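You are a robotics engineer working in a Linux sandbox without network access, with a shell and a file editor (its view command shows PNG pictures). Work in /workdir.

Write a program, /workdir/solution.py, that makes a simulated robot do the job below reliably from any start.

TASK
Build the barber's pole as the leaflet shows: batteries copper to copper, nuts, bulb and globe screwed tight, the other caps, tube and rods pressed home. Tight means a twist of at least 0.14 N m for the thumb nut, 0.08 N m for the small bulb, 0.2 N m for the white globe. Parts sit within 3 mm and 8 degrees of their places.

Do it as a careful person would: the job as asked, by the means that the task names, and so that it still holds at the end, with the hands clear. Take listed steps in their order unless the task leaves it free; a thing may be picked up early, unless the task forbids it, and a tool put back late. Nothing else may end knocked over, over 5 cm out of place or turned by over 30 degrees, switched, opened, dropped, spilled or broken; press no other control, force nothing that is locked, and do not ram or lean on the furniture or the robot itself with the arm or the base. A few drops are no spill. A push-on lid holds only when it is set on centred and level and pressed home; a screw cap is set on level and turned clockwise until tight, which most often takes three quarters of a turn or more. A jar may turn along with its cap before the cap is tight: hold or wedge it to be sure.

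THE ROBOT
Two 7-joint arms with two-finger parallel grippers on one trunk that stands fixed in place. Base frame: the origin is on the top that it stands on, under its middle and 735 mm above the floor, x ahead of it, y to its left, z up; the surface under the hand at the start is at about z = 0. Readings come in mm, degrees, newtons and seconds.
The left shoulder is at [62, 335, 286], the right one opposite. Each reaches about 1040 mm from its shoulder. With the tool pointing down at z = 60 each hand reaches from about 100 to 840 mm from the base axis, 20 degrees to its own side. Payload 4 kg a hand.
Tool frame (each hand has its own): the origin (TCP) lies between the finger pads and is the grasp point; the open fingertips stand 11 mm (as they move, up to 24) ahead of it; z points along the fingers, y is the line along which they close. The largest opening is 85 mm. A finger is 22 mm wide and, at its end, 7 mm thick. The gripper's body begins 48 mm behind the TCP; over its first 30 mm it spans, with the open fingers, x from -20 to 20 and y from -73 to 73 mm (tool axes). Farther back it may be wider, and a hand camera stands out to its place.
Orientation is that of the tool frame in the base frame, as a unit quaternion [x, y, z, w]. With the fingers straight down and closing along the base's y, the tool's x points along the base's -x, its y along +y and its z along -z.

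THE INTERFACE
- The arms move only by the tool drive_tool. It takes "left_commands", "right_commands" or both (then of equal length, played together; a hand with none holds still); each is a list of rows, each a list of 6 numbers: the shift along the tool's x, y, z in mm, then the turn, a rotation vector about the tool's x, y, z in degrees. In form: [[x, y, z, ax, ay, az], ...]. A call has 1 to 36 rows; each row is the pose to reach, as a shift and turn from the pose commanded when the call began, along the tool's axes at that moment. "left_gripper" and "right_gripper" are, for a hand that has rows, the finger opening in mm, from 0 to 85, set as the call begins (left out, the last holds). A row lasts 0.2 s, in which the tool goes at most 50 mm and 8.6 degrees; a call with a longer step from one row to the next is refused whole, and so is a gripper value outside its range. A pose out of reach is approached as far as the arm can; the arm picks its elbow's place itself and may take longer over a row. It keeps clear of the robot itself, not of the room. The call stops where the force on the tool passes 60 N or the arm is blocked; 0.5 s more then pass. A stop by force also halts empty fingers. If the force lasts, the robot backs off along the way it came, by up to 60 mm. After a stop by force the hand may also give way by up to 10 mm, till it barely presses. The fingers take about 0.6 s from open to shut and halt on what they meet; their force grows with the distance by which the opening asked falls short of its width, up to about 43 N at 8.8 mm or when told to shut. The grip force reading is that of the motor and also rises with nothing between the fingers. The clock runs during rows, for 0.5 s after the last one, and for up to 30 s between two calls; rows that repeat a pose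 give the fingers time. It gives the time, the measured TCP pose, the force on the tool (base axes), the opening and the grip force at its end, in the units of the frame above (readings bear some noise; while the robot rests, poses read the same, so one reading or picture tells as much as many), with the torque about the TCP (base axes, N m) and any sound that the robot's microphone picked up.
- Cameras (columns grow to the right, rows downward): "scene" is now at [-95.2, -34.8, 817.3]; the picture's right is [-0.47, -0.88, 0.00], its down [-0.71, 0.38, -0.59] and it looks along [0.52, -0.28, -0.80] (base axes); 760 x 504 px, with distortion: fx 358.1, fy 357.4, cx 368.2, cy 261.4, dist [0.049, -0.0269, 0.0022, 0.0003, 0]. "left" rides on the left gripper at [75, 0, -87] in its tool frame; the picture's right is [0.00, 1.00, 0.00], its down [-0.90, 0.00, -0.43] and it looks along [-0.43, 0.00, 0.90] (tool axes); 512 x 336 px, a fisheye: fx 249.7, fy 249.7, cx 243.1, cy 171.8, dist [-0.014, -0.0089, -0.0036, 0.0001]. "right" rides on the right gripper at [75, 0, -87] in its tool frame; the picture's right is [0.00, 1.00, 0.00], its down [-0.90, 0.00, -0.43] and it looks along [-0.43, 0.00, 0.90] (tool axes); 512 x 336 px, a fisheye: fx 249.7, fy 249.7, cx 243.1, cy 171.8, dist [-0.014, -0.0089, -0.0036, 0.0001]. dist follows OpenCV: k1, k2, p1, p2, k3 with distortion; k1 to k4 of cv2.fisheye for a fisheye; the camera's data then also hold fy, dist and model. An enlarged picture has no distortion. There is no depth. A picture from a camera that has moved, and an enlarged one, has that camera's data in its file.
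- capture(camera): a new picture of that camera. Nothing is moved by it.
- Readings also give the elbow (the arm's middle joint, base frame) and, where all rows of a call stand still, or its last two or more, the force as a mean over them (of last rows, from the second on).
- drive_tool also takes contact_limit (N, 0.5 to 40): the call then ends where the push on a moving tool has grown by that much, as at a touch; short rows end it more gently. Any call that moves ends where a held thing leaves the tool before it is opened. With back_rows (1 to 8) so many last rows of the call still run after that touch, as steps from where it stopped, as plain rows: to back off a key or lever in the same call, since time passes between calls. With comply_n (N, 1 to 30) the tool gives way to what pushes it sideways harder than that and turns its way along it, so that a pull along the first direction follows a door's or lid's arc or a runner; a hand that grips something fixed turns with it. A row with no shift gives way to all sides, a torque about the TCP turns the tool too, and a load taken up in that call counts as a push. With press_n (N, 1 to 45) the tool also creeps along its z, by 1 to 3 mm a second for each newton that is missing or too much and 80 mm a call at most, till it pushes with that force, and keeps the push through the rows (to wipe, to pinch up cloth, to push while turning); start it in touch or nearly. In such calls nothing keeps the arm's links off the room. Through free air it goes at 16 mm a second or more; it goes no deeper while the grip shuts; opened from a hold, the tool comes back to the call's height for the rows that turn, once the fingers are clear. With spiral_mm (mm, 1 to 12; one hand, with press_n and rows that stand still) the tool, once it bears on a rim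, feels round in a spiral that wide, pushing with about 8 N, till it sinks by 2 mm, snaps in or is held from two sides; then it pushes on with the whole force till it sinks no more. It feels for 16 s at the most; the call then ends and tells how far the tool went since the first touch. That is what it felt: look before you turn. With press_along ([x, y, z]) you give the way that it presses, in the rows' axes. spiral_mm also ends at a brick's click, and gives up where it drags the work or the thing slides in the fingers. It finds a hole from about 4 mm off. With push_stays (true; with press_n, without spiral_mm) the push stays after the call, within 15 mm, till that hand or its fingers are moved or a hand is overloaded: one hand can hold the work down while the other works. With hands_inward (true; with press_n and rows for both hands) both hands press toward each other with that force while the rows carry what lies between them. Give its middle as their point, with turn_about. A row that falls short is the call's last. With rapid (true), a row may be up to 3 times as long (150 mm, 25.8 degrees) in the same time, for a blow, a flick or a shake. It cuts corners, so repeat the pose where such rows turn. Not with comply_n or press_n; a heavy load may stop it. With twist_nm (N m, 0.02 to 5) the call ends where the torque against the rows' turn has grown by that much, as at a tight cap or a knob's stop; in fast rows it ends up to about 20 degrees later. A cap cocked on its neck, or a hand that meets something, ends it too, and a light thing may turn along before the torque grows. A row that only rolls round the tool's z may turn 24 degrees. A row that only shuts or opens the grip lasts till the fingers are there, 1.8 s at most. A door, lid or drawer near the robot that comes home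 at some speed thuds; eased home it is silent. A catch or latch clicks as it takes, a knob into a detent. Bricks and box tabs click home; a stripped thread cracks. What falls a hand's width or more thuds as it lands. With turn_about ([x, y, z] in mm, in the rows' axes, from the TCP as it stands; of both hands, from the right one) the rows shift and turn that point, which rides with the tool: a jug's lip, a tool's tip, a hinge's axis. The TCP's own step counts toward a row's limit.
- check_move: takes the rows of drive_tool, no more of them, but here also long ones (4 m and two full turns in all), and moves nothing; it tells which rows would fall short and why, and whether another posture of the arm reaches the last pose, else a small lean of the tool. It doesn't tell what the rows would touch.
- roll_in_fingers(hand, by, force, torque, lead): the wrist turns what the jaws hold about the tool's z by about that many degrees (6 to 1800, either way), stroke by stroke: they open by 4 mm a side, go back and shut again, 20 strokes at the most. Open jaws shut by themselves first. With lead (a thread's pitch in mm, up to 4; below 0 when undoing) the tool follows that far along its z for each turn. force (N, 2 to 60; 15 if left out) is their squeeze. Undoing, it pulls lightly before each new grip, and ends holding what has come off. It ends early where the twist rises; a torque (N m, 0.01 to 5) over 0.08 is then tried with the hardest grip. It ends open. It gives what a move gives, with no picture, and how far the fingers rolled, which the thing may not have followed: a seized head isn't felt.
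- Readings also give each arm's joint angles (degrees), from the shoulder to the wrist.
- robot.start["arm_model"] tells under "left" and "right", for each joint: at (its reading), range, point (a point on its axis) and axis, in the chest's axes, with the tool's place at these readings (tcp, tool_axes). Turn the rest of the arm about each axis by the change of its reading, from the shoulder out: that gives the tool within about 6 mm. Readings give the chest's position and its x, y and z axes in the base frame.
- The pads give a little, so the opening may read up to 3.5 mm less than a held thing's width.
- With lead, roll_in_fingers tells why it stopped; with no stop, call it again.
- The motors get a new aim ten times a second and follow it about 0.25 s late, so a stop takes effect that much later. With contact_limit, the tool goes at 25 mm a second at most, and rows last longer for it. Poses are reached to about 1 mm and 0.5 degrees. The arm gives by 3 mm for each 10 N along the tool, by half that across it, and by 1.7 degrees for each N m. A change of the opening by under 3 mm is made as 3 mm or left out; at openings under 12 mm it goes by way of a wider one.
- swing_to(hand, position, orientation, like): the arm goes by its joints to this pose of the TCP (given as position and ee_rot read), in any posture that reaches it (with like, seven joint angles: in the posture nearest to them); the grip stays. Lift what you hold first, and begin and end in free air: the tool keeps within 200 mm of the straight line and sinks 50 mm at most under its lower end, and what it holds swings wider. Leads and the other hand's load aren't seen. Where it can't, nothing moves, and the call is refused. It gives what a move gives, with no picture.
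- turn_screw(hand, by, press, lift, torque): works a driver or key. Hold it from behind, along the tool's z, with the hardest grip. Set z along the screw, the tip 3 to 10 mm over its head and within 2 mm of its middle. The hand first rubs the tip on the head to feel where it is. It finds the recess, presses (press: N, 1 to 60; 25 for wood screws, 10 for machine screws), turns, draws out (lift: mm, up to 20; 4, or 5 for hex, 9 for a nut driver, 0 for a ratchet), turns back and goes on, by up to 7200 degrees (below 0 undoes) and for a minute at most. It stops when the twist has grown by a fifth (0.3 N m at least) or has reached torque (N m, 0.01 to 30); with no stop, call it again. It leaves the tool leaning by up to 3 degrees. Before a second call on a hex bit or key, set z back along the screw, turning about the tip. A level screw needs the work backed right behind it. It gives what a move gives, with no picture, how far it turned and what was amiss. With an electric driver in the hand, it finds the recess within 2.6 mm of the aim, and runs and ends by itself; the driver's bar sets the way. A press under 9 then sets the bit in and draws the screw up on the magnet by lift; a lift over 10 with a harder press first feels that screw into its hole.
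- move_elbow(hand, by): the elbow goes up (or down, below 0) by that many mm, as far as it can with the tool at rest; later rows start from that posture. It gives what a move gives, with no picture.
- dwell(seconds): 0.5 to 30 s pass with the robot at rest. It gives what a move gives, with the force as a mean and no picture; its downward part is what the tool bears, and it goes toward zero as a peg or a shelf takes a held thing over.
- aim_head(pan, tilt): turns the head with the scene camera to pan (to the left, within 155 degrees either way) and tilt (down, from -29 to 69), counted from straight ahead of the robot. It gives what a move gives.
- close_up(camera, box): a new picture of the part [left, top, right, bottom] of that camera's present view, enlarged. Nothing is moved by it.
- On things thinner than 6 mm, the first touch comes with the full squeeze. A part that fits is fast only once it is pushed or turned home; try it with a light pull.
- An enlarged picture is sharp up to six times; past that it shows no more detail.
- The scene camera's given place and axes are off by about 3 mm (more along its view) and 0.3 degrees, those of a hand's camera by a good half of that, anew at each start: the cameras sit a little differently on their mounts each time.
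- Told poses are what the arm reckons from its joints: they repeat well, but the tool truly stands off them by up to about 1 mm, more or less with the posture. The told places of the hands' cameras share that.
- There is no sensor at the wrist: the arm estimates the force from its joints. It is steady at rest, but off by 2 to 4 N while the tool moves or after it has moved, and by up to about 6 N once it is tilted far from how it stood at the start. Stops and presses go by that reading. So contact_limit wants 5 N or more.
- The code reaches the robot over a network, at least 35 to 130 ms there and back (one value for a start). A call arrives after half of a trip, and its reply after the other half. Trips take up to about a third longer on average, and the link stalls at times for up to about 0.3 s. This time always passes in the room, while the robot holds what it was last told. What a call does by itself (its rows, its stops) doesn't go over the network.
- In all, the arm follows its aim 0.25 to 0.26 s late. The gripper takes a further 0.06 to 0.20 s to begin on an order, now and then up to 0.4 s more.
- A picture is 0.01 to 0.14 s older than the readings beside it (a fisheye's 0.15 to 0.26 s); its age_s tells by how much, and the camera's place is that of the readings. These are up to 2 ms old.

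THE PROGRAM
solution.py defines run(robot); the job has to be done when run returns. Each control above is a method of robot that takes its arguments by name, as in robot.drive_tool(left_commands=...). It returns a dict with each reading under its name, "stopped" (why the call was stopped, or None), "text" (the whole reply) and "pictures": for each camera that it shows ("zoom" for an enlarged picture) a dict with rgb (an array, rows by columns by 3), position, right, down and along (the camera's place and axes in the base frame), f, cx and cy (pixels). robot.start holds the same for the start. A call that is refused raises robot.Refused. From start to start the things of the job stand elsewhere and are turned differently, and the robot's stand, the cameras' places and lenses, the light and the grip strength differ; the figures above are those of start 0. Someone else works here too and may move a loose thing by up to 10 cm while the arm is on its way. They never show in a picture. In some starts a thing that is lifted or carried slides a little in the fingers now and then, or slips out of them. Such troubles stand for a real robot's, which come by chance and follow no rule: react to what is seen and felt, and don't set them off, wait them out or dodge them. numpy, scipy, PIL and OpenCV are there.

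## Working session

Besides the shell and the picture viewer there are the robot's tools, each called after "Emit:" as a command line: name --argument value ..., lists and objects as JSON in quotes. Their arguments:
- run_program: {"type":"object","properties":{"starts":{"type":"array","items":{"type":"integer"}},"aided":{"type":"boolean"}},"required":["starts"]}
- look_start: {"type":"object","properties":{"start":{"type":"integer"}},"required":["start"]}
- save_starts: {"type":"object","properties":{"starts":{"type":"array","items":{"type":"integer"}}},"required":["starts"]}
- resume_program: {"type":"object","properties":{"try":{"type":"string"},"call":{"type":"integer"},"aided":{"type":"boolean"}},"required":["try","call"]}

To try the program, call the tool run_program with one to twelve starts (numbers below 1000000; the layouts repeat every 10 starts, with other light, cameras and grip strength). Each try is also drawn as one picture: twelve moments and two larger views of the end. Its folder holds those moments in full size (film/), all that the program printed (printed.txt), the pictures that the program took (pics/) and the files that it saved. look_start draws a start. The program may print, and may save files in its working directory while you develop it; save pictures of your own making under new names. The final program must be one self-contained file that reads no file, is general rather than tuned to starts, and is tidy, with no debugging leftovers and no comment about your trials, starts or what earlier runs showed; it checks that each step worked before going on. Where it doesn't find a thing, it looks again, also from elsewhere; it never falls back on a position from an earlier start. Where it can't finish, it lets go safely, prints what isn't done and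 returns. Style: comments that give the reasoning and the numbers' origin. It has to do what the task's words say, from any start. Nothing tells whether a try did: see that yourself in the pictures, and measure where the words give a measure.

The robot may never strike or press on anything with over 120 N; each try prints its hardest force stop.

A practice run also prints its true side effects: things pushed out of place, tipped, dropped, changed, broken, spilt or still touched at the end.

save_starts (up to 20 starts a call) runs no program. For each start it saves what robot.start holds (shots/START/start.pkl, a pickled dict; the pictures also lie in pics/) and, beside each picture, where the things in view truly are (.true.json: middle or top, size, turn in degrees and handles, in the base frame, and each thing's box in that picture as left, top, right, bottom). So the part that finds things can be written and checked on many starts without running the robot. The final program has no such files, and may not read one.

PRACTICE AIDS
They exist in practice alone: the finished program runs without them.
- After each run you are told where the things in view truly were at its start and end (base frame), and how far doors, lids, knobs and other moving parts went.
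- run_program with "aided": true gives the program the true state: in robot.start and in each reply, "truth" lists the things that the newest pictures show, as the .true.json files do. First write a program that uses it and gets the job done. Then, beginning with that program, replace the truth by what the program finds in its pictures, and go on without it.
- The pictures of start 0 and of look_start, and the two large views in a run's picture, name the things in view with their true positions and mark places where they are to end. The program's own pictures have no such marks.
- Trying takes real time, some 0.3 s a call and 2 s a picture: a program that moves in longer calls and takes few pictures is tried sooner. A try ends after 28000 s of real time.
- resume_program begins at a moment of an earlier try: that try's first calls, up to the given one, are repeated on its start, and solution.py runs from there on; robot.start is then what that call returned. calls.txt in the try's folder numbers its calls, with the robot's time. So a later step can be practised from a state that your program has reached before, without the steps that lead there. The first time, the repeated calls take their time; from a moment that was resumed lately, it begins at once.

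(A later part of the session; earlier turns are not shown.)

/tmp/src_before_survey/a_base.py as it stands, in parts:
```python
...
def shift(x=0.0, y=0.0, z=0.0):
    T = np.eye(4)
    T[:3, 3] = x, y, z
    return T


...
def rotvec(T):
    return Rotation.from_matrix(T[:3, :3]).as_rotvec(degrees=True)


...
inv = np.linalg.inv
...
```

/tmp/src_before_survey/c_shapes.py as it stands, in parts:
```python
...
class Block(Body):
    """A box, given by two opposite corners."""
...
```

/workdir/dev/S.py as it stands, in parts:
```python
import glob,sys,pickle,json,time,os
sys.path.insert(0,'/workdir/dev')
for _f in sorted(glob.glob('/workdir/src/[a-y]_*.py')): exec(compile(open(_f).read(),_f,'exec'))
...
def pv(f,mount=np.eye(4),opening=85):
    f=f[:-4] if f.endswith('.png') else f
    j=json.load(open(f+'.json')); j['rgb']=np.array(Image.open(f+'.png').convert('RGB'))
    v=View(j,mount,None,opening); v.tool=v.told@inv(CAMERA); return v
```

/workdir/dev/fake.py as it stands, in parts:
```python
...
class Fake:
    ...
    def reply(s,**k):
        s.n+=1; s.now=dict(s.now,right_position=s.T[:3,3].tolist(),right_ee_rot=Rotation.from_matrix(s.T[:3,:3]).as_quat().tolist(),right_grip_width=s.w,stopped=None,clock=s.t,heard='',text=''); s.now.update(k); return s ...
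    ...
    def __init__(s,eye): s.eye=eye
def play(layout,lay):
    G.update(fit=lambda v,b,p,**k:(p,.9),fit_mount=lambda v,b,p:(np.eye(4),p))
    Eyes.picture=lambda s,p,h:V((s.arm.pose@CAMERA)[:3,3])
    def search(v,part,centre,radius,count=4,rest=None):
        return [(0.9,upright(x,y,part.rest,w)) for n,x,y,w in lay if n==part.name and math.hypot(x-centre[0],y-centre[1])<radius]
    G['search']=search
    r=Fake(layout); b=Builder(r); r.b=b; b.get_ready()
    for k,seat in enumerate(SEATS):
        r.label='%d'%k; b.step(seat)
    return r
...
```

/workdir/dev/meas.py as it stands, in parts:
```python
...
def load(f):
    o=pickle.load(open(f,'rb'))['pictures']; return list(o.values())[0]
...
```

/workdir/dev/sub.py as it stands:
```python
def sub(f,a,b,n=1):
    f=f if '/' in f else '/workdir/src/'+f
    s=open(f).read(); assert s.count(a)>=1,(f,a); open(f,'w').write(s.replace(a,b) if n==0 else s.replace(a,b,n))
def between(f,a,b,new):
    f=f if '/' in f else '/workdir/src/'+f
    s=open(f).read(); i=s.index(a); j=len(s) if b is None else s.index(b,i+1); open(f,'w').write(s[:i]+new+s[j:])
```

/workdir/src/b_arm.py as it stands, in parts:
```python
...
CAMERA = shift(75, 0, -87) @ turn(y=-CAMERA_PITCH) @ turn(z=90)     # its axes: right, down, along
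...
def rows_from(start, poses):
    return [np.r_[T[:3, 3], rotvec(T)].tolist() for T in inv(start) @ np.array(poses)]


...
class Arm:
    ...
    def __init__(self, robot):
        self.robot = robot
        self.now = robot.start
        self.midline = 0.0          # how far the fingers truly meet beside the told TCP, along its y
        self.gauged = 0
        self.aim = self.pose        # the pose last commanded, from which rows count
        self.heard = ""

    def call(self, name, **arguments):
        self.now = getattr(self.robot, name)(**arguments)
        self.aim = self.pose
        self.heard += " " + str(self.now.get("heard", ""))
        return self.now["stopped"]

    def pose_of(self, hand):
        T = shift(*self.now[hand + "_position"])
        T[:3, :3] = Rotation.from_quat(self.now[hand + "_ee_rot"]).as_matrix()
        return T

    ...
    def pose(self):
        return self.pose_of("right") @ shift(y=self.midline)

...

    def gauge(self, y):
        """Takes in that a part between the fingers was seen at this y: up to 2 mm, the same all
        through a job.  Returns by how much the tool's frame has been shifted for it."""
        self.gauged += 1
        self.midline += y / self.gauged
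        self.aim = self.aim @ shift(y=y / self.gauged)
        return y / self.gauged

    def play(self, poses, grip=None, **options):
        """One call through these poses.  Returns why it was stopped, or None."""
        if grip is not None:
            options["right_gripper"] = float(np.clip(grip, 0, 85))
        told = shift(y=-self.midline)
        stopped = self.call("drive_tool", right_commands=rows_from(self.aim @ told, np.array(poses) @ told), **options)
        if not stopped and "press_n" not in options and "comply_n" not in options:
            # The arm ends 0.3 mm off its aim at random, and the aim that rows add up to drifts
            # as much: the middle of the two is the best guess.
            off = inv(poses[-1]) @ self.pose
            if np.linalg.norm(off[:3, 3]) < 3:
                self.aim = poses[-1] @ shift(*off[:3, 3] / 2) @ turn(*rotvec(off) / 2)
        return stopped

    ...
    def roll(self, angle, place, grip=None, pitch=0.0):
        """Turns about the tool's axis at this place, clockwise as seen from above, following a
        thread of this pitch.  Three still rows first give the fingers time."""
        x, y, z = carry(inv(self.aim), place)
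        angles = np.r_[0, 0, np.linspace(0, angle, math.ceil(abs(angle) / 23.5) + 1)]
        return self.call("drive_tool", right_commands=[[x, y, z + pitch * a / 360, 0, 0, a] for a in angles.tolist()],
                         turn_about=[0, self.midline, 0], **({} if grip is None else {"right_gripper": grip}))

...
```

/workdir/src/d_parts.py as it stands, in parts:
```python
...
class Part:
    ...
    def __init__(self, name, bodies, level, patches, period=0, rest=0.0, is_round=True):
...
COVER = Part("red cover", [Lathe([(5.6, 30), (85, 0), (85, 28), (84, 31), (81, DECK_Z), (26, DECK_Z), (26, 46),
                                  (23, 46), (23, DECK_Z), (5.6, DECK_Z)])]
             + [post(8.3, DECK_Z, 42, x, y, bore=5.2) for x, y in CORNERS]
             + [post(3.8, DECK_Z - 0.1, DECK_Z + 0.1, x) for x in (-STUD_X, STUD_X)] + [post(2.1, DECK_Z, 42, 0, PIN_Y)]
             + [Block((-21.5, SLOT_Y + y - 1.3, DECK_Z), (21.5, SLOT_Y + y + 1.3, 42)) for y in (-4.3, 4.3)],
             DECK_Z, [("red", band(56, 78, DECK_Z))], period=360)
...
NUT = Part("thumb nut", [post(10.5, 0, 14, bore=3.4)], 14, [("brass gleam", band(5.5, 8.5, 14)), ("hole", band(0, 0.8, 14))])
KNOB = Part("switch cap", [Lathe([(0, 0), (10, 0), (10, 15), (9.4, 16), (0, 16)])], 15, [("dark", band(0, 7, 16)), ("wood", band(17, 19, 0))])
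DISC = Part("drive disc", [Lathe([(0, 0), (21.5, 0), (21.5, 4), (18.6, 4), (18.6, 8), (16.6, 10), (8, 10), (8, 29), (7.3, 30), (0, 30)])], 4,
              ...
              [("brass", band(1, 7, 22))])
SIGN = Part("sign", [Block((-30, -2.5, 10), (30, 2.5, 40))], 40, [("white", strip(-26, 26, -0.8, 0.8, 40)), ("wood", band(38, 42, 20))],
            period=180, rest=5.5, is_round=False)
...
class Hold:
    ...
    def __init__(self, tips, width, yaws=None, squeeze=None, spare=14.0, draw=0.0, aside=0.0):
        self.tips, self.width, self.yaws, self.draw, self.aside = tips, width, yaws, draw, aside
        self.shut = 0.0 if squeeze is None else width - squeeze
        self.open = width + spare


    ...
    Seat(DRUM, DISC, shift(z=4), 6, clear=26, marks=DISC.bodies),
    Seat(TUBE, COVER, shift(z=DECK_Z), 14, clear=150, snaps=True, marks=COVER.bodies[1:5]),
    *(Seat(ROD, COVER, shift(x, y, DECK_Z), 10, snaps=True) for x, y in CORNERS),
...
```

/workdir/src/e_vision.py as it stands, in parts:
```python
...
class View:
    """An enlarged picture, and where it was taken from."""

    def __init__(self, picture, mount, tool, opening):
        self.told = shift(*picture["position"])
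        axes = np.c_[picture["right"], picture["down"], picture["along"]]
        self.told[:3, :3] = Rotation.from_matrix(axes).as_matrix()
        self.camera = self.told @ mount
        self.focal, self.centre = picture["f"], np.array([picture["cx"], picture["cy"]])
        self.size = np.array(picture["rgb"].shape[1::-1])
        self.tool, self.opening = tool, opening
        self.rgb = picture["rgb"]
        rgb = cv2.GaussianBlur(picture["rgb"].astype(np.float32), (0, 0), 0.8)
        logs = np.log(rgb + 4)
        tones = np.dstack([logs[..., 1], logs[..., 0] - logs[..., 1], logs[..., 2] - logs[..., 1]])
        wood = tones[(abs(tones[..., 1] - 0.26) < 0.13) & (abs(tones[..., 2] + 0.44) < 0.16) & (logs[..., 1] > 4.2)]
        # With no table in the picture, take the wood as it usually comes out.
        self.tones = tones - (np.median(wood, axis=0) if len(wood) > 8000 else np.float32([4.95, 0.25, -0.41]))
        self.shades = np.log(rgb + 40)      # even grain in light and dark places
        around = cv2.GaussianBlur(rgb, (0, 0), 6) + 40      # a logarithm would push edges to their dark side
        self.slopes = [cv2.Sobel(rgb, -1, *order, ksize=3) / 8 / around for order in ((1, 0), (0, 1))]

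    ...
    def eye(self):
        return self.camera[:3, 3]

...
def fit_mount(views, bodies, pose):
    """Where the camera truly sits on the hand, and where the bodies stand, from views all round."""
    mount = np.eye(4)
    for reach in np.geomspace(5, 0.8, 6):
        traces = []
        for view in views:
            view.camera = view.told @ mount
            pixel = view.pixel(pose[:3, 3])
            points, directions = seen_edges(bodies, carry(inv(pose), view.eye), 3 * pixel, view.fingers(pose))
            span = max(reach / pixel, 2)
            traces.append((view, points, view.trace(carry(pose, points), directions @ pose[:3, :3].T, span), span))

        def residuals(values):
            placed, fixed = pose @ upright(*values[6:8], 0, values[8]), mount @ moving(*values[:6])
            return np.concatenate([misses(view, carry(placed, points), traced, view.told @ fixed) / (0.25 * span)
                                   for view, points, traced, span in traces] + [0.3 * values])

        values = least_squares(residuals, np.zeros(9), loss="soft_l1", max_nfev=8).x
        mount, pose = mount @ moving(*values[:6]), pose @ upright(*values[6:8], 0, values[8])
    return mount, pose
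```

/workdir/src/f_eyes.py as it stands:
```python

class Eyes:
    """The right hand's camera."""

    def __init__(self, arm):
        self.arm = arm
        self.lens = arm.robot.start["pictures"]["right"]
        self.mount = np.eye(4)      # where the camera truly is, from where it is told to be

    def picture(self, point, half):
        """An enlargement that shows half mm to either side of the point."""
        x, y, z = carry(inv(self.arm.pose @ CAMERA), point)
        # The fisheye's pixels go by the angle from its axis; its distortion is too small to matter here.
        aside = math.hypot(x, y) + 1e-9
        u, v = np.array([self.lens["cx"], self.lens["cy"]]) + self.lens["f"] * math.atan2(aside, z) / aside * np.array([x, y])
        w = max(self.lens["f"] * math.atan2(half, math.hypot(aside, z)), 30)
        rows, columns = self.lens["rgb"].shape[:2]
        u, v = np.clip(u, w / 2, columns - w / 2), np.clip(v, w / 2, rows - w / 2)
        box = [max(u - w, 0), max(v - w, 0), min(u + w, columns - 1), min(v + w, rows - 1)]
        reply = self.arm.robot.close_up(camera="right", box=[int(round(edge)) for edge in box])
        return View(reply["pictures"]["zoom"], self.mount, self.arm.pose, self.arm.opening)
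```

View /workdir/start0/pics/000_scene.png

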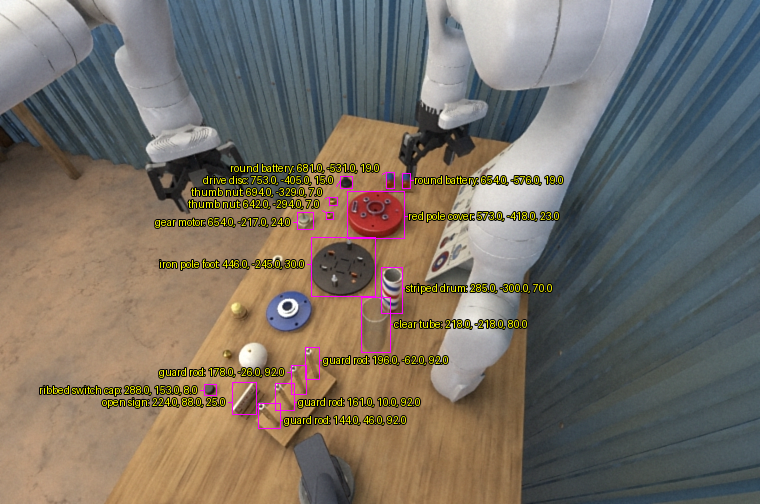

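```bash
cd /workdir; ls runs | tail -8; grep -E '^==|touch|spiral|press|TROUBLE|inspect' runs/029_start52/log.txt | cut -c1-130 | head -120
```

```text
027_start38
028_start41
028_start48
029_start52
029_start55
029_start58
030_start52
030_start58
== 0 the battery #30 t72
  touch #46 [-0.2  0.5 -0.2] F6 T(450 -179 z11 y-52 t3) 
 inspect 0.79 [ 0.2  0.1 -0.2] T(450 -179 z11 y-52 t3)
== 1 the battery #50 t105
  touch #65 [-0.3 -0.5 -0.2] F4 T(383 -229 z11 y128 t4) 
 inspect 0.83 [ 0.3  0.2 -1.7] T(383 -229 z10 y128 t7)
== 2 the motor #68 t134
  touch #82 [ 0.3 -0.3 -0.1] F6 T(416 -204 z12 y127 t0) 
 inspect 0.72 [ 0.7 -0.9 -1.2] T(417 -204 z12 y127 t0)
== 3 the red cover #86 t158
  touch #100 [ 0.2 -0.3  0.4] F-0 T(417 -203 z14 y128 t0) 
 inspect 0.65 [ 0.2  0.1 -2.1] T(417 -203 z14 y128 t0)
== 4 the thumb nut #103 t184
  touch #117 [0.  0.2 5.2] F1 T(456 -254 z52 y144 t0) 
 inspect 0.52 [ 0.4 -1.7 -5.8] T(456 -254 z46 y127 t0)
== 5 the thumb nut #141 t309
  touch #155 [ 0.3  0.1 10.4] F2 T(379 -151 z59 y125 t0) 
  spiral #156 [-0.8 -2.3  2.8] F3 T(377 -153 z52 y114 t0) went: [-1.9, -2.5, -7.5] | stopped in row 3 : it sank and bears again, o
 inspect 0.58 [-1.9  0.6  1.2] T(377 -153 z49 y123 t0)
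== 6 the switch cap #196 t475
  touch #210 [0.8 0.3 7.4] F2 T(367 -241 z55 y116 t0) 
  spiral #211 [ 0.1 -1.1 -1.5] F3 T(367 -242 z46 y116 t0) went: [-0.4, -1.7, -8.6] | heard: snap | stopped in row 3 : it sank and 
 inspect 0.56 [ 0.7 -1.3 -1.8] T(367 -242 z46 y116 t0)
== 7 the drive disc #214 t504
  touch #228 [0.4 0.4 1. ] F4 T(416 -204 z52 y170 t0) 
  press16 #229 [1.3 0.4 0.7] F16 T(417 -204 z52 y170 t0) 
  press24 #230 [ 1.4  0.3 -0.5] F22 T(417 -204 z51 y170 t0) heard: snap
 inspect 0.69 [ 0.8 -0.1 -2.3] T(416 -204 z51 y170 t0)
== 8 the striped drum #234 t533
  touch #248 [0.6 0.2 5.7] F0 T(416 -203 z60 y118 t0) 
  spiral #249 [  1.7  -0.9 -17. ] F2 T(416 -204 z55 y116 t0) went: [-0.4, -3.3, -18.1] | stopped in row 3 : it sank and bears agai
 inspect 0.66 [ 0.4 -0.1 -0.1] T(417 -204 z55 y116 t0)
== 9 the clear tube #252 t573
  touch #270 [-1.   0.4 14.2] F3 T(415 -203 z60 y96 t0) 
  spiral #271 [3.2 0.9 1.3] F4 T(419 -203 z47 y96 t1) went: [4.2, -1.1, -12.6] | stopped in row 3 : it sank and bears again, or is
  press16 #272 [4.9 2.3 0.8] F14 T(420 -203 z46 y96 t1) 
  press24 #273 [ 1.9  1.8 -0.6] F23 T(418 -203 z46 y96 t0) heard: snap
 inspect 0.58 [ 0.6 -0.7 -2.8] T(417 -203 z46 y96 t0)
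== 10 the guard rod #277 t620
  touch #292 [ 0.4 -0.   1.6] F3 T(371 -197 z47 y149 t0) 
  press16 #293 [ 1.9 -0.8  0.3] F16 T(372 -197 z46 y148 t0) heard: snap
 inspect 0.75 [0.1 0.2 0. ] T(372 -197 z46 y148 t0)
== 11 the guard rod #297 t648
  touch #317 [ 1.3  0.2 12.6] F2 T(413 -245 z56 y-90 t2) 
  touch #324 [-0.3 -0.3  5.4] F3 T(413 -245 z47 y-91 t3) 
  touch #331 [-0.7 -0.1  6.8] F3 T(412 -245 z55 y-91 t4) 
  touch #336 [-0.2 -0.6  5.2] F2 T(413 -245 z55 y-91 t4) 
TROUBLE the guard rod does not go into its place [ 412. -249.   70.] T(412 -245 z75 y-91 t3)
== 11 the guard rod #338 t702
  touch #347 [-0.3 -0.4  2.1] F3 T(413 -245 z55 y-90 t4) 
  press16 #348 [ 0.5 -0.4  2.2] F16 T(413 -245 z55 y-90 t4) 
  press24 #349 [ 1.6 -0.2  2. ] F23 T(414 -245 z55 y-90 t4) 
  press32 #350 [ 2.2  3.4 -0.3] F32 T(414 -243 z55 y-92 t6) heard: pop
 inspect 0.42 [-0.1 -0.2 -2. ] T(411 -242 z55 y-92 t6)
== 12 the guard rod #354 t736
  touch #369 [ 0.8 -0.7  1.2] F1 T(464 -208 z47 y119 t1) 
  press16 #370 [ 0.8 -0.4 -0.2] F17 T(464 -208 z46 y120 t1) heard: snap
 inspect 0.76 [ 0.   0.2 -0.3] T(463 -209 z46 y120 t0)
== 13 the guard rod #374 t769
  touch #389 [-0.4  0.8  9.9] F2 T(423 -156 z56 y119 t0) 
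  touch #394 [ 0.2 -0.7  1. ] F2 T(424 -157 z47 y120 t1) 
  press16 #395 [ 0.3  0.2 -0.2] F16 T(423 -156 z46 y120 t1) heard: snap
 inspect 0.81 [ 0.3 -0.1 -0.3] T(423 -157 z46 y120 t0)
== 14 the blue top plate #399 t803
  touch #413 [ 1.1 -0.1 13.6] F-0  heard: pop, pop
  spiral #414 [3.8 3.6 7. ] F4  went: [3.1, 3.8, -6.6] | stopped in row 3 : it sank and bears again, or is held from two 
  touch #418 [0.1 0.6 7.1] F2  
  spiral #419 [-0.1  0.7  5.7] F8  went: [-0.2, 0.3, -1.2] | heard: pop
TROUBLE the blue top plate does not go into its place [ 418. -203.  230.] 
== 14 the blue top plate #422 t857
  touch #428 [0.7 0.8 6.3] F5  
  spiral #429 [ 1.2 -1.   5.5] F10  went: [0.5, -1.0, -0.6]
  touch #434 [ 0.1  0.1 11.5] F1  
  spiral #435 [-0.2 -0.4  4.8] F9  went: [-0.3, -0.4, -1.2]
TROUBLE the blue top plate does not go into its place [ 418. -204.  231.] 
== 14 the blue top plate #438 t910
  touch #444 [ 0.5 -0.2 -0.8] F3  
  press16 #445 [ 1.7  0.8 -4.9] F15  heard: snap
 inspect 0.67 [ 0.2 -0.2  0.2] 
== 15 the lamp holder #449 t923
  touch #463 [-0.3  0.5 13. ] F-1  
  press16 #464 [0.4 1.  6. ] F15  
  press24 #465 [ 1.  -0.3 -0.5] F25  heard: snap, snap
 inspect 0.86 [ 0.9 -0.2 -1.4] 
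== 16 the bulb #469 t952
  touch #483 [ 1.1 -0.6  6.3] F3  
 inspect 0.75 [-1.3  0.5 -3.1] 
== 17 the white globe #501 t1194
  touch #515 [0.5 0.4 7.9] F4  
 inspect 0.82 [-0.  -0.2 -0.2] 
== 18 the brass finial #529 t1283
  touch #543 [ 0.6 -0.   9.9] F3  
  spiral #544 [ 0.3 -0.1  9.7] F12  went: [-1.1, -0.5, -0.1]
  touch #549 [ 0.1  0.6 10.1] F3  
  spiral #550 [-0.6  0.3  9.9] F8  went: [-1.3, 0.0, 0.0]
TROUBLE the brass finial does not go into its place [ 418. -203.  304.] 
== 18 the brass finial #553 t1347
  touch #559 [0.6 0.1 3.2] F6  
  press16 #560 [1.  0.6 2.6] F16  
  press24 #561 [1.9 1.2 1.6] F23  heard: snap
 inspect 0.85 [ 0.1 -0.3  0.4] 
== 19 the sign #565 t1365
  touch #579 [ 0.3 -0.1 13.5] F4 T(464 -164 z55 y127 t0) 
  spiral #580 [ 1.6 -7.   3.9] F3 T(464 -172 z46 y128 t11) went: [1.9, -6.3, -9.5] | stopped in row 3 : it sank and bears again, o
  touch #584 [-0.1  0.   6.9] F4 T(466 -163 z55 y128 t10) 
  spiral #585 [ 0.6 -7.8 -2.9] F3 T(466 -171 z46 y130 t17) went: [1.1, -6.6, -10.1] | stopped in row 3 : it sank and bears again, 
 inspect 0.40 [-4.9 -2.5 -8.1] T(498 -133 z0 y137 t90)
```

```bash
cd /workdir; d=$(ls -d runs/030_* | head -1); ls $d/pics | head -8; f=$(ls $d/pics/*zoom*.json | tail -1); cat $f; echo; tail -3 $d/calls.txt | cut -c1-300; python - <<'E'
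import sys; sys.path.insert(0,'dev')
from S import *
for s in range(10):
    st=pickle.load(open(f'/workdir/shots/{s}/start.pkl','rb')); p=st['pictures']['right']
    T=shift(*st['right_position']); T[:3,:3]=Rotation.from_quat(st['right_ee_rot']).as_matrix()
    C=shift(*p['position']); C[:3,:3]=Rotation.from_matrix(np.c_[p['right'],p['down'],p['along']]).as_matrix()
    M=inv(T@CAMERA)@C; print(s,M[:3,3].round(2),rotvec(M).round(2),p['f'],p['cx'],p['cy'])
E
```

```text
000_left.json
000_left.png
000_right.json
000_right.png
000_scene.json
000_scene.png
007_zoom.json
007_zoom.png
{"position": [472.3, -200.4, 371.8], "right": [0.0003, -1.0, -0.0003], "down": [-0.9971, -0.0002, -0.0763], "along": [0.0763, 0.0003, -0.9971], "f": 1222.8, "cx": 219.4, "cy": 369.9, "age_s": 0.155}
22 43.3 s close_up
23 45.9 s drive_tool
24 45.9 s close_up
0 [0.18 0.68 0.83] [ 0.07  0.04 -0.07] 249.7 243.1 171.8
1 [0.85 0.23 0.22] [ 0.1  -0.06  0.15] 249.7 243.1 171.8
2 [-0.9   0.64  0.52] [-0.07 -0.   -0.03] 249.7 243.1 171.8
3 [ 1.05 -0.58  0.05] [ 0.05 -0.04  0.01] 249.7 243.1 171.8
4 [ 0.25 -1.21 -0.08] [-0.04  0.06  0.02] 249.7 243.1 171.8
5 [-0.9  -0.27 -0.13] [-0.06 -0.11  0.04] 249.7 243.1 171.8
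6 [ 0.8  -0.67  0.01] [ 0.02 -0.02 -0.  ] 249.7 243.1 171.8
7 [-0.7  -0.98 -0.03] [ 0.01  0.08 -0.03] 249.7 243.1 171.8
8 [ 0.6  -0.04  0.09] [ 0.05  0.09 -0.  ] 249.7 243.1 171.8
9 [-0.65 -0.9  -0.26] [-0.04  0.05  0.03] 249.7 243.1 171.8
```

```bash
cd /workdir; grep -h -E 'fingers rolled' runs/029_start5*/log.txt | cut -c1-330 | head -24; grep -h -E 'eased|press' runs/030_start5*/log.txt | cut -c1-150 | head -20; cat dev/layouts.json | cut -c1-200 | head -3
```

```text
  roll #138 [-0.6 -0.7 -5.9] F0 T(456 -254 z46 y130 t0) fingers rolled: 94.0 | strokes: 3 | stopped: the twist at the wrist rose to the torque asked for
     ['fingers rolled: 94.0', 'strokes: 3', 'stopped: the twist at the wrist rose to the torque asked for'] 296.4 {'fingers rolled': 94.0}
  roll #139 [-0.7 -0.6 -6. ] F1 T(456 -254 z46 y127 t0) fingers rolled: 11.0 | strokes: 2 | stopped: the twist at the wrist rose to the torque asked for
     ['fingers rolled: 11.0', 'strokes: 2', 'stopped: the twist at the wrist rose to the torque asked for'] 307.6 {'fingers rolled': 11.0}
  roll #193 [-1.3  2.1 -6.1] F1 T(377 -153 z49 y-151 t0) fingers rolled: 263.0 | strokes: 5 | stopped: the twist at the wrist rose to the torque asked for
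     ['fingers rolled: 263.0', 'strokes: 5', 'stopped: the twist at the wrist rose to the torque asked for'] 459.4 {'fingers rolled': 263.0}
  roll #194 [-1.6  1.5 -6.2] F2 T(377 -153 z49 y123 t0) fingers rolled: 74.0 | strokes: 2 | stopped: the twist at the wrist rose to the torque asked for
     ['fingers rolled: 74.0', 'strokes: 2', 'stopped: the twist at the wrist rose to the torque asked for'] 474.1 {'fingers rolled': 74.0}
  roll #494 [-0.6 -0.9 -6.4] F2  fingers rolled: 300.0 | strokes: 3
     ['fingers rolled: 300.0', 'strokes: 3'] 1023.6 {'fingers rolled': 300.0}
  roll #495 [-0.8 -0.1 -6.7] F2  fingers rolled: 300.0 | strokes: 5
     ['fingers rolled: 300.0', 'strokes: 5'] 1067.7 {'fingers rolled': 300.0}
  roll #496 [-3.9  1.9 -6.9] F3  fingers rolled: 300.0 | strokes: 5
     ['fingers rolled: 300.0', 'strokes: 5'] 1101.2 {'fingers rolled': 300.0}
  roll #497 [-4.4 -0.3 -6.8] F2  fingers rolled: 300.0 | strokes: 3
     ['fingers rolled: 300.0', 'strokes: 3'] 1134.4 {'fingers rolled': 300.0}
  roll #498 [-3.7  0.9 -6.6] F3  fingers rolled: 300.0 | strokes: 4
     ['fingers rolled: 300.0', 'strokes: 4'] 1170.3 {'fingers rolled': 300.0}
  roll #499 [-4.8  1.4 -6.7] F2  fingers rolled: 300.0 | strokes: 3
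     ['fingers rolled: 300.0', 'strokes: 3'] 1193.2 {'fingers rolled': 300.0}
  roll #526 [-1.7 -0.1 -5.6] F3  fingers rolled: 104.0 | strokes: 3 | stopped: the twist at the wrist rose to the torque asked for
     ['fingers rolled: 104.0', 'strokes: 3', 'stopped: the twist at the wrist rose to the torque asked for'] 1269.8 {'fingers rolled': 104.0}
  roll #527 [-0.9 -0.5 -4.8] F5  fingers rolled: 2.0 | strokes: 2 | stopped: the twist at the wrist rose to the torque asked for
     ['fingers rolled: 2.0', 'strokes: 2', 'stopped: the twist at the wrist rose to the torque asked for'] 1281.6 {'fingers rolled': 2.0}
{"0": [["white globe", 301.5, 46.6, 0], ["striped drum", 285.4, -299.0, 0], ["switch cap", 285.3, 153.9, 0], ["sign", 221.1, 87.9, 123], ["blue top plate", 385.7, -65.9, 48], ["thumb nut", 641.8, -291
```

```bash
cd /workdir; sed -n '/== 16/,/== 18/p' runs/029_start52/log.txt | grep -v "^     \[" | cut -c1-170; cat runs/030_start52/log.txt | grep -v travel | grep -v '^stock' | cut -c1-160 | tail -30; grep -n -B1 -A6 'press' runs/029_start55/log.txt | grep -v travel | cut -c1-150 | head -40
```

```text
== 16 the bulb #469 t952
 plan 8 lean 0 rolls 68 69
  travel 287 [287, 287] 347
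 sight 0.66 [ 0.3 -0. ] -0.0
 marks 0.67 [0.2 0.1] 0.0
 plan 8 lean 0 rolls 68 69
  travel 347 [347, 285] 135
 close look bulb [(0.79, [395.9, 80.8], 0.0), (0.23, [395.1, 86.6], 0.0)]
 plan 8 lean 0 rolls 69 69
  travel 134 [134, 89] 89
 still there 0.63 [-0.2 -0.1  0.4]
 in hand 0.64 [-0.5  1.   1.3] w 22.8
  travel 73 [93, 93, 153, 153, 213, 213, 288, 288, 303, 303] 301
 in hand 0.63 [-0.1  1.1  1.3] w 22.8
  touch #483 [ 1.1 -0.6  6.3] F3  
  eased #483 [0. 0. 0.] F3  
 rolls -140 140
  turn Mz -0.17 #487 [-0.9  0.7 -0.4] F5  heard: pop
  turn Mz -0.22 #489 [-0.5  0.5 -4. ] F1  
  turn Mz -0.09 #491 [-0.7  0.9 -5. ] F6  
  roll #494 [-0.6 -0.9 -6.4] F2  fingers rolled: 300.0 | strokes: 3
  roll #495 [-0.8 -0.1 -6.7] F2  fingers rolled: 300.0 | strokes: 5
  roll #496 [-3.9  1.9 -6.9] F3  fingers rolled: 300.0 | strokes: 5
  roll #497 [-4.4 -0.3 -6.8] F2  fingers rolled: 300.0 | strokes: 3
  roll #498 [-3.7  0.9 -6.6] F3  fingers rolled: 300.0 | strokes: 4
  roll #499 [-4.8  1.4 -6.7] F2  fingers rolled: 300.0 | strokes: 3
 inspect 0.75 [-1.3  0.5 -3.1] 
== 17 the white globe #501 t1194
 plan 14 lean 0 rolls -45 -41
  travel 321 [321, 321] 334
 sight 0.56 [-1.8  0.6] 1.2
 plan 12 lean 0 rolls -45 -40
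  travel 335 [335, 254] 149
 close look white globe [(0.92, [256.8, 88.7], 0.0), (0.05, [259.2, 106.1], 0.0)]
 plan 12 lean 0 rolls -45 -40
  travel 148 [148, 106] 106
 still there 0.89 [ 0.1 -0.3 -1.3]
 in hand 0.74 [-0.4 -0.5  1.5] w 59.1
  travel 53 [88, 88, 163, 163, 268, 268, 328, 328, 343, 343] 330
 in hand 0.73 [-0.2 -1.2  0.6] w 59.1
  touch #515 [0.5 0.4 7.9] F4  
  eased #515 [0. 0. 0.] F4  
 rolls -140 140
  turn Mz -0.23 #519 [-0.2  0.1 -1.7] F5  
  turn Mz -0.18 #521 [-0.2 -0.3 -3. ] F6  
  turn Mz -0.11 #523 [-0.6 -0.2 -5. ] F5  
  roll #526 [-1.7 -0.1 -5.6] F3  fingers rolled: 104.0 | strokes: 3 | stopped: the twist at the wrist rose to the torque asked for
  roll #527 [-0.9 -0.5 -4.8] F5  fingers rolled: 2.0 | strokes: 2 | stopped: the twist at the wrist rose to the torque asked for
 inspect 0.82 [-0.  -0.2 -0.2] 
== 18 the brass finial #529 t1283
now   [ 447.7 -201.1  259.6] yaw 0 tool [1.43 0.08 0.34] base [ 1.43 -0.07 -0.35] rot [ 0.03 -0.17 -0.03] [ 0.17 -0.03 -0.05] err [-1.2 -0.6 -0.2]
now   [ 449.7 -200.7  259.8] yaw -90 tool [-0.05 -1.41  0.49] base [ 1.41  0.05 -0.49] rot [-0.1   0.04 -0.07] [0.1  0.01 0.08] err [-0.2 -0.3 -0.1]
later [ 449.8 -200.8  259.7] yaw -90 tool [ 0.06 -1.3   0.49] base [ 1.3  -0.05 -0.49] rot [-0.09  0.04 -0.01] [0.09 0.03 0.03] err [0. 0. 0.]
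now   [ 449.9 -200.1  260.4] yaw 90 tool [0.08 1.02 0.5 ] base [ 1.02  0.08 -0.49] rot [ 0.09 -0.02  0.1 ] [ 0.09 -0.02 -0.1 ] err [-0.1 -0.1  0.2]
later [ 449.7 -200.2  260.3] yaw 90 tool [0.28 1.21 0.3 ] base [ 1.21  0.28 -0.29] rot [0.09 0.01 0.03] [ 0.09 -0.02 -0.02] err [0. 0. 0.]
now   [ 450.3 -200.5  260.1] yaw 120 tool [-0.01  1.29  0.48] base [ 1.12  0.64 -0.48] rot [ 0.03 -0.01  0.07] [ 0.03 -0.01 -0.06] err [ 0.2 -0.2  0.1]
now   [ 680.2 -450.2  229. ] yaw -0 tool [ 0.9  -0.45  0.2 ] base [ 0.9   0.45 -0.2 ] rot [ 0.05  0.   -0.06] [ 0.03 -0.05  0.06] err [ 0.1 -0.1 -0.5]
now   [ 680.6 -449.3  230.3] yaw -80 tool [ 0.15 -0.99  0.31] base [ 1.    0.02 -0.3 ] rot [-0.1   0.02  0.08] [ 0.09  0.07 -0.06] err [0.3 0.3 0.2]
now   [249.5   0.4 259.2] yaw 50 tool [1.07 1.01 0.1 ] base [ 1.46  0.17 -0.1 ] rot [ 0.03 -0.14  0.05] [ 0.09  0.06 -0.11] err [-0.2  0.2 -0.4]
now   [ 449.1 -200.4  259.2] yaw 0 tool [1.25 0.21 0.96] base [ 1.57 -0.21 -0.21] rot [-0.03 -0.13 -0.03] [0.13 0.03 0.04] err [-0.4 -0.2 -0.4]
192-  touch #206 [-0.1  0.   1.2] F1 T(434 -259 z47 y103 t0) 
193:  press16 #207 [-0.1 -0.4  0. ] F16 T(434 -259 z46 y103 t0) heard: snap
194-  eased #208 [0. 0. 0.] F8 T(434 -259 z46 y103 t0) 
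195- inspect 0.58 [-0.   0.1  0.1] T(434 -259 z46 y103 t0)
196-== 7 the drive disc #211 t492
197- plan 7 lean 0 rolls -1 -2
199- sight 0.58 [-0.5 -0.6] -0.1
--
210-  touch #225 [-0.1 -0.6  1.1] F0 T(479 -215 z52 y-172 t0) 
211:  press16 #226 [ 0.9 -0.2  0.9] F16 T(480 -214 z52 y-172 t0) 
212:  press24 #227 [ 1.2 -0.2 -0.2] F24 T(480 -214 z51 y-172 t0) heard: snap
213-  eased #228 [-0.2 -0.   0.1] F10 T(480 -215 z51 y-172 t0) 
214- inspect 0.61 [ 0.  -0.5 -0.7] T(480 -215 z51 y-172 t0)
215-== 8 the striped drum #231 t518
216- plan 8 lean 0 rolls -32 -32
218- sight 0.60 [-0.5 -0.5] 0.1
--
254-  touch #270 [ 0.7 -0.3  1.2] F1 T(481 -215 z47 y133 t0) 
255:  press16 #271 [ 2.1 -0.3  1.1] F14 T(482 -215 z47 y133 t1) 
256:  press24 #272 [ 1.4 -0.8 -2.6] F20 T(481 -215 z46 y133 t0) heard: snap
257-  eased #273 [-0.1 -0.1  0. ] F10 T(481 -215 z46 y133 t0) 
258-SHORT []
259-TROUBLE the arm fell short of its goal [ 481. -214.   46.] T(481 -215 z46 y133 t0)
260-== 9 the clear tube #277 t607
261-TROUBLE the hand cannot get at the clear tube [ 481. -214.    0.] T(481 -215 z46 y133 t0)
262-== 9 the clear tube #279 t610
```

```bash
cd /workdir; cp -r src /workdir/src_029; cat > /tmp/p1.py <<'E'
import sys; sys.path.insert(0,'/workdir/dev')
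from sub import *
# ---- arm
sub('b_arm.py','''        self.midline = 0.0          # how far the fingers truly meet beside the told TCP, along its y
        self.gauged = 0
''','')
sub('b_arm.py','return self.pose_of("right") @ shift(y=self.midline)','return self.pose_of("right")')
between('b_arm.py','    def gauge(','    def play(','')
sub('b_arm.py','''        told = shift(y=-self.midline)
        stopped = self.call("drive_tool", right_commands=rows_from(self.aim @ told, np.array(poses) @ told), **options)''',
'''        stopped = self.call("drive_tool", right_commands=rows_from(self.aim, poses), **options)''')
sub('b_arm.py','''        return self.call("drive_tool", right_commands=[[x, y, z + pitch * a / 360, 0, 0, a] for a in angles.tolist()],
                         turn_about=[0, self.midline, 0], **({} if grip is None else {"right_gripper": grip}))''',
'''        return self.call("drive_tool", right_commands=[[x, y, z + pitch * a / 360, 0, 0, a] for a in angles.tolist()],
                         **({} if grip is None else {"right_gripper": grip}))''')
# ---- view
between('e_vision.py','    def __init__(self, picture, mount, tool, opening):','        self.focal, self.centre','''    def __init__(self, picture, tool, mount, opening):
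        # The camera's told place is off by a shift in the base frame, which no error of its mount
        # can stand for.  Its place is therefore reckoned from the tool's.
        self.camera = tool @ mount
''')
sub('e_vision.py','''    mount = np.eye(4)
    for reach''','''    mount = CAMERA
    for reach''')
sub('e_vision.py','view.camera = view.told @ mount','view.camera = view.tool @ mount')
sub('e_vision.py','traced, view.told @ fixed)','traced, view.tool @ fixed)')
sub('f_eyes.py','self.mount = np.eye(4)      # where the camera truly is, from where it is told to be','self.mount = CAMERA     # its pose in the tool\'s frame')
sub('f_eyes.py','View(reply["pictures"]["zoom"], self.mount, self.arm.pose, self.arm.opening)','View(reply["pictures"]["zoom"], self.arm.pose, self.mount, self.arm.opening)')
sub('/workdir/dev/S.py','''    v=View(j,mount,None,opening); v.tool=v.told@inv(CAMERA); return v''','''    C=shift(*j['position']); C[:3,:3]=Rotation.from_matrix(np.c_[j['right'],j['down'],j['along']]).as_matrix()
    return View(j,C@inv(CAMERA),CAMERA@mount,opening)''')
# ---- models
sub('d_parts.py','[(0, 0), (10, 0), (10, 15), (9.4, 16), (0, 16)]','[(0, 0), (9.5, 0), (9.5, 15), (8.6, 16), (0, 16)]')
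sub('d_parts.py','[Block((-30, -2.5, 10), (30, 2.5, 40))], 40','[Block((-29.7, -2.5, 10), (29.7, 2.5, 40))], 40')
sub('d_parts.py','clear=150, snaps=True, marks=COVER.bodies[1:5])','clear=150, snaps=True)')
E
python /tmp/p1.py; grep -n "told\|midline" src/*.py dev/fake.py dev/xlib.py
```

```text
src/d_parts.py:79:    by how much the fingers are told to shut past the width (None: all the way).  draw: how
src/e_vision.py:34:        # The camera's told place is off by a shift in the base frame, which no error of its mount
src/h_find.py:110:        """The camera sits up to 2 mm and 0.2 degrees off its told place, and the fits are tighter
dev/xlib.py:12:    pickle.dump(dict(position=v.told[:3,3], right=v.told[:3,0], down=v.told[:3,1], along=v.told[:3,2], f=v.focal, cx=v.centre[0], cy=v.centre[1], rgb=v.rgb),open(name+'.pkl','wb'))
```

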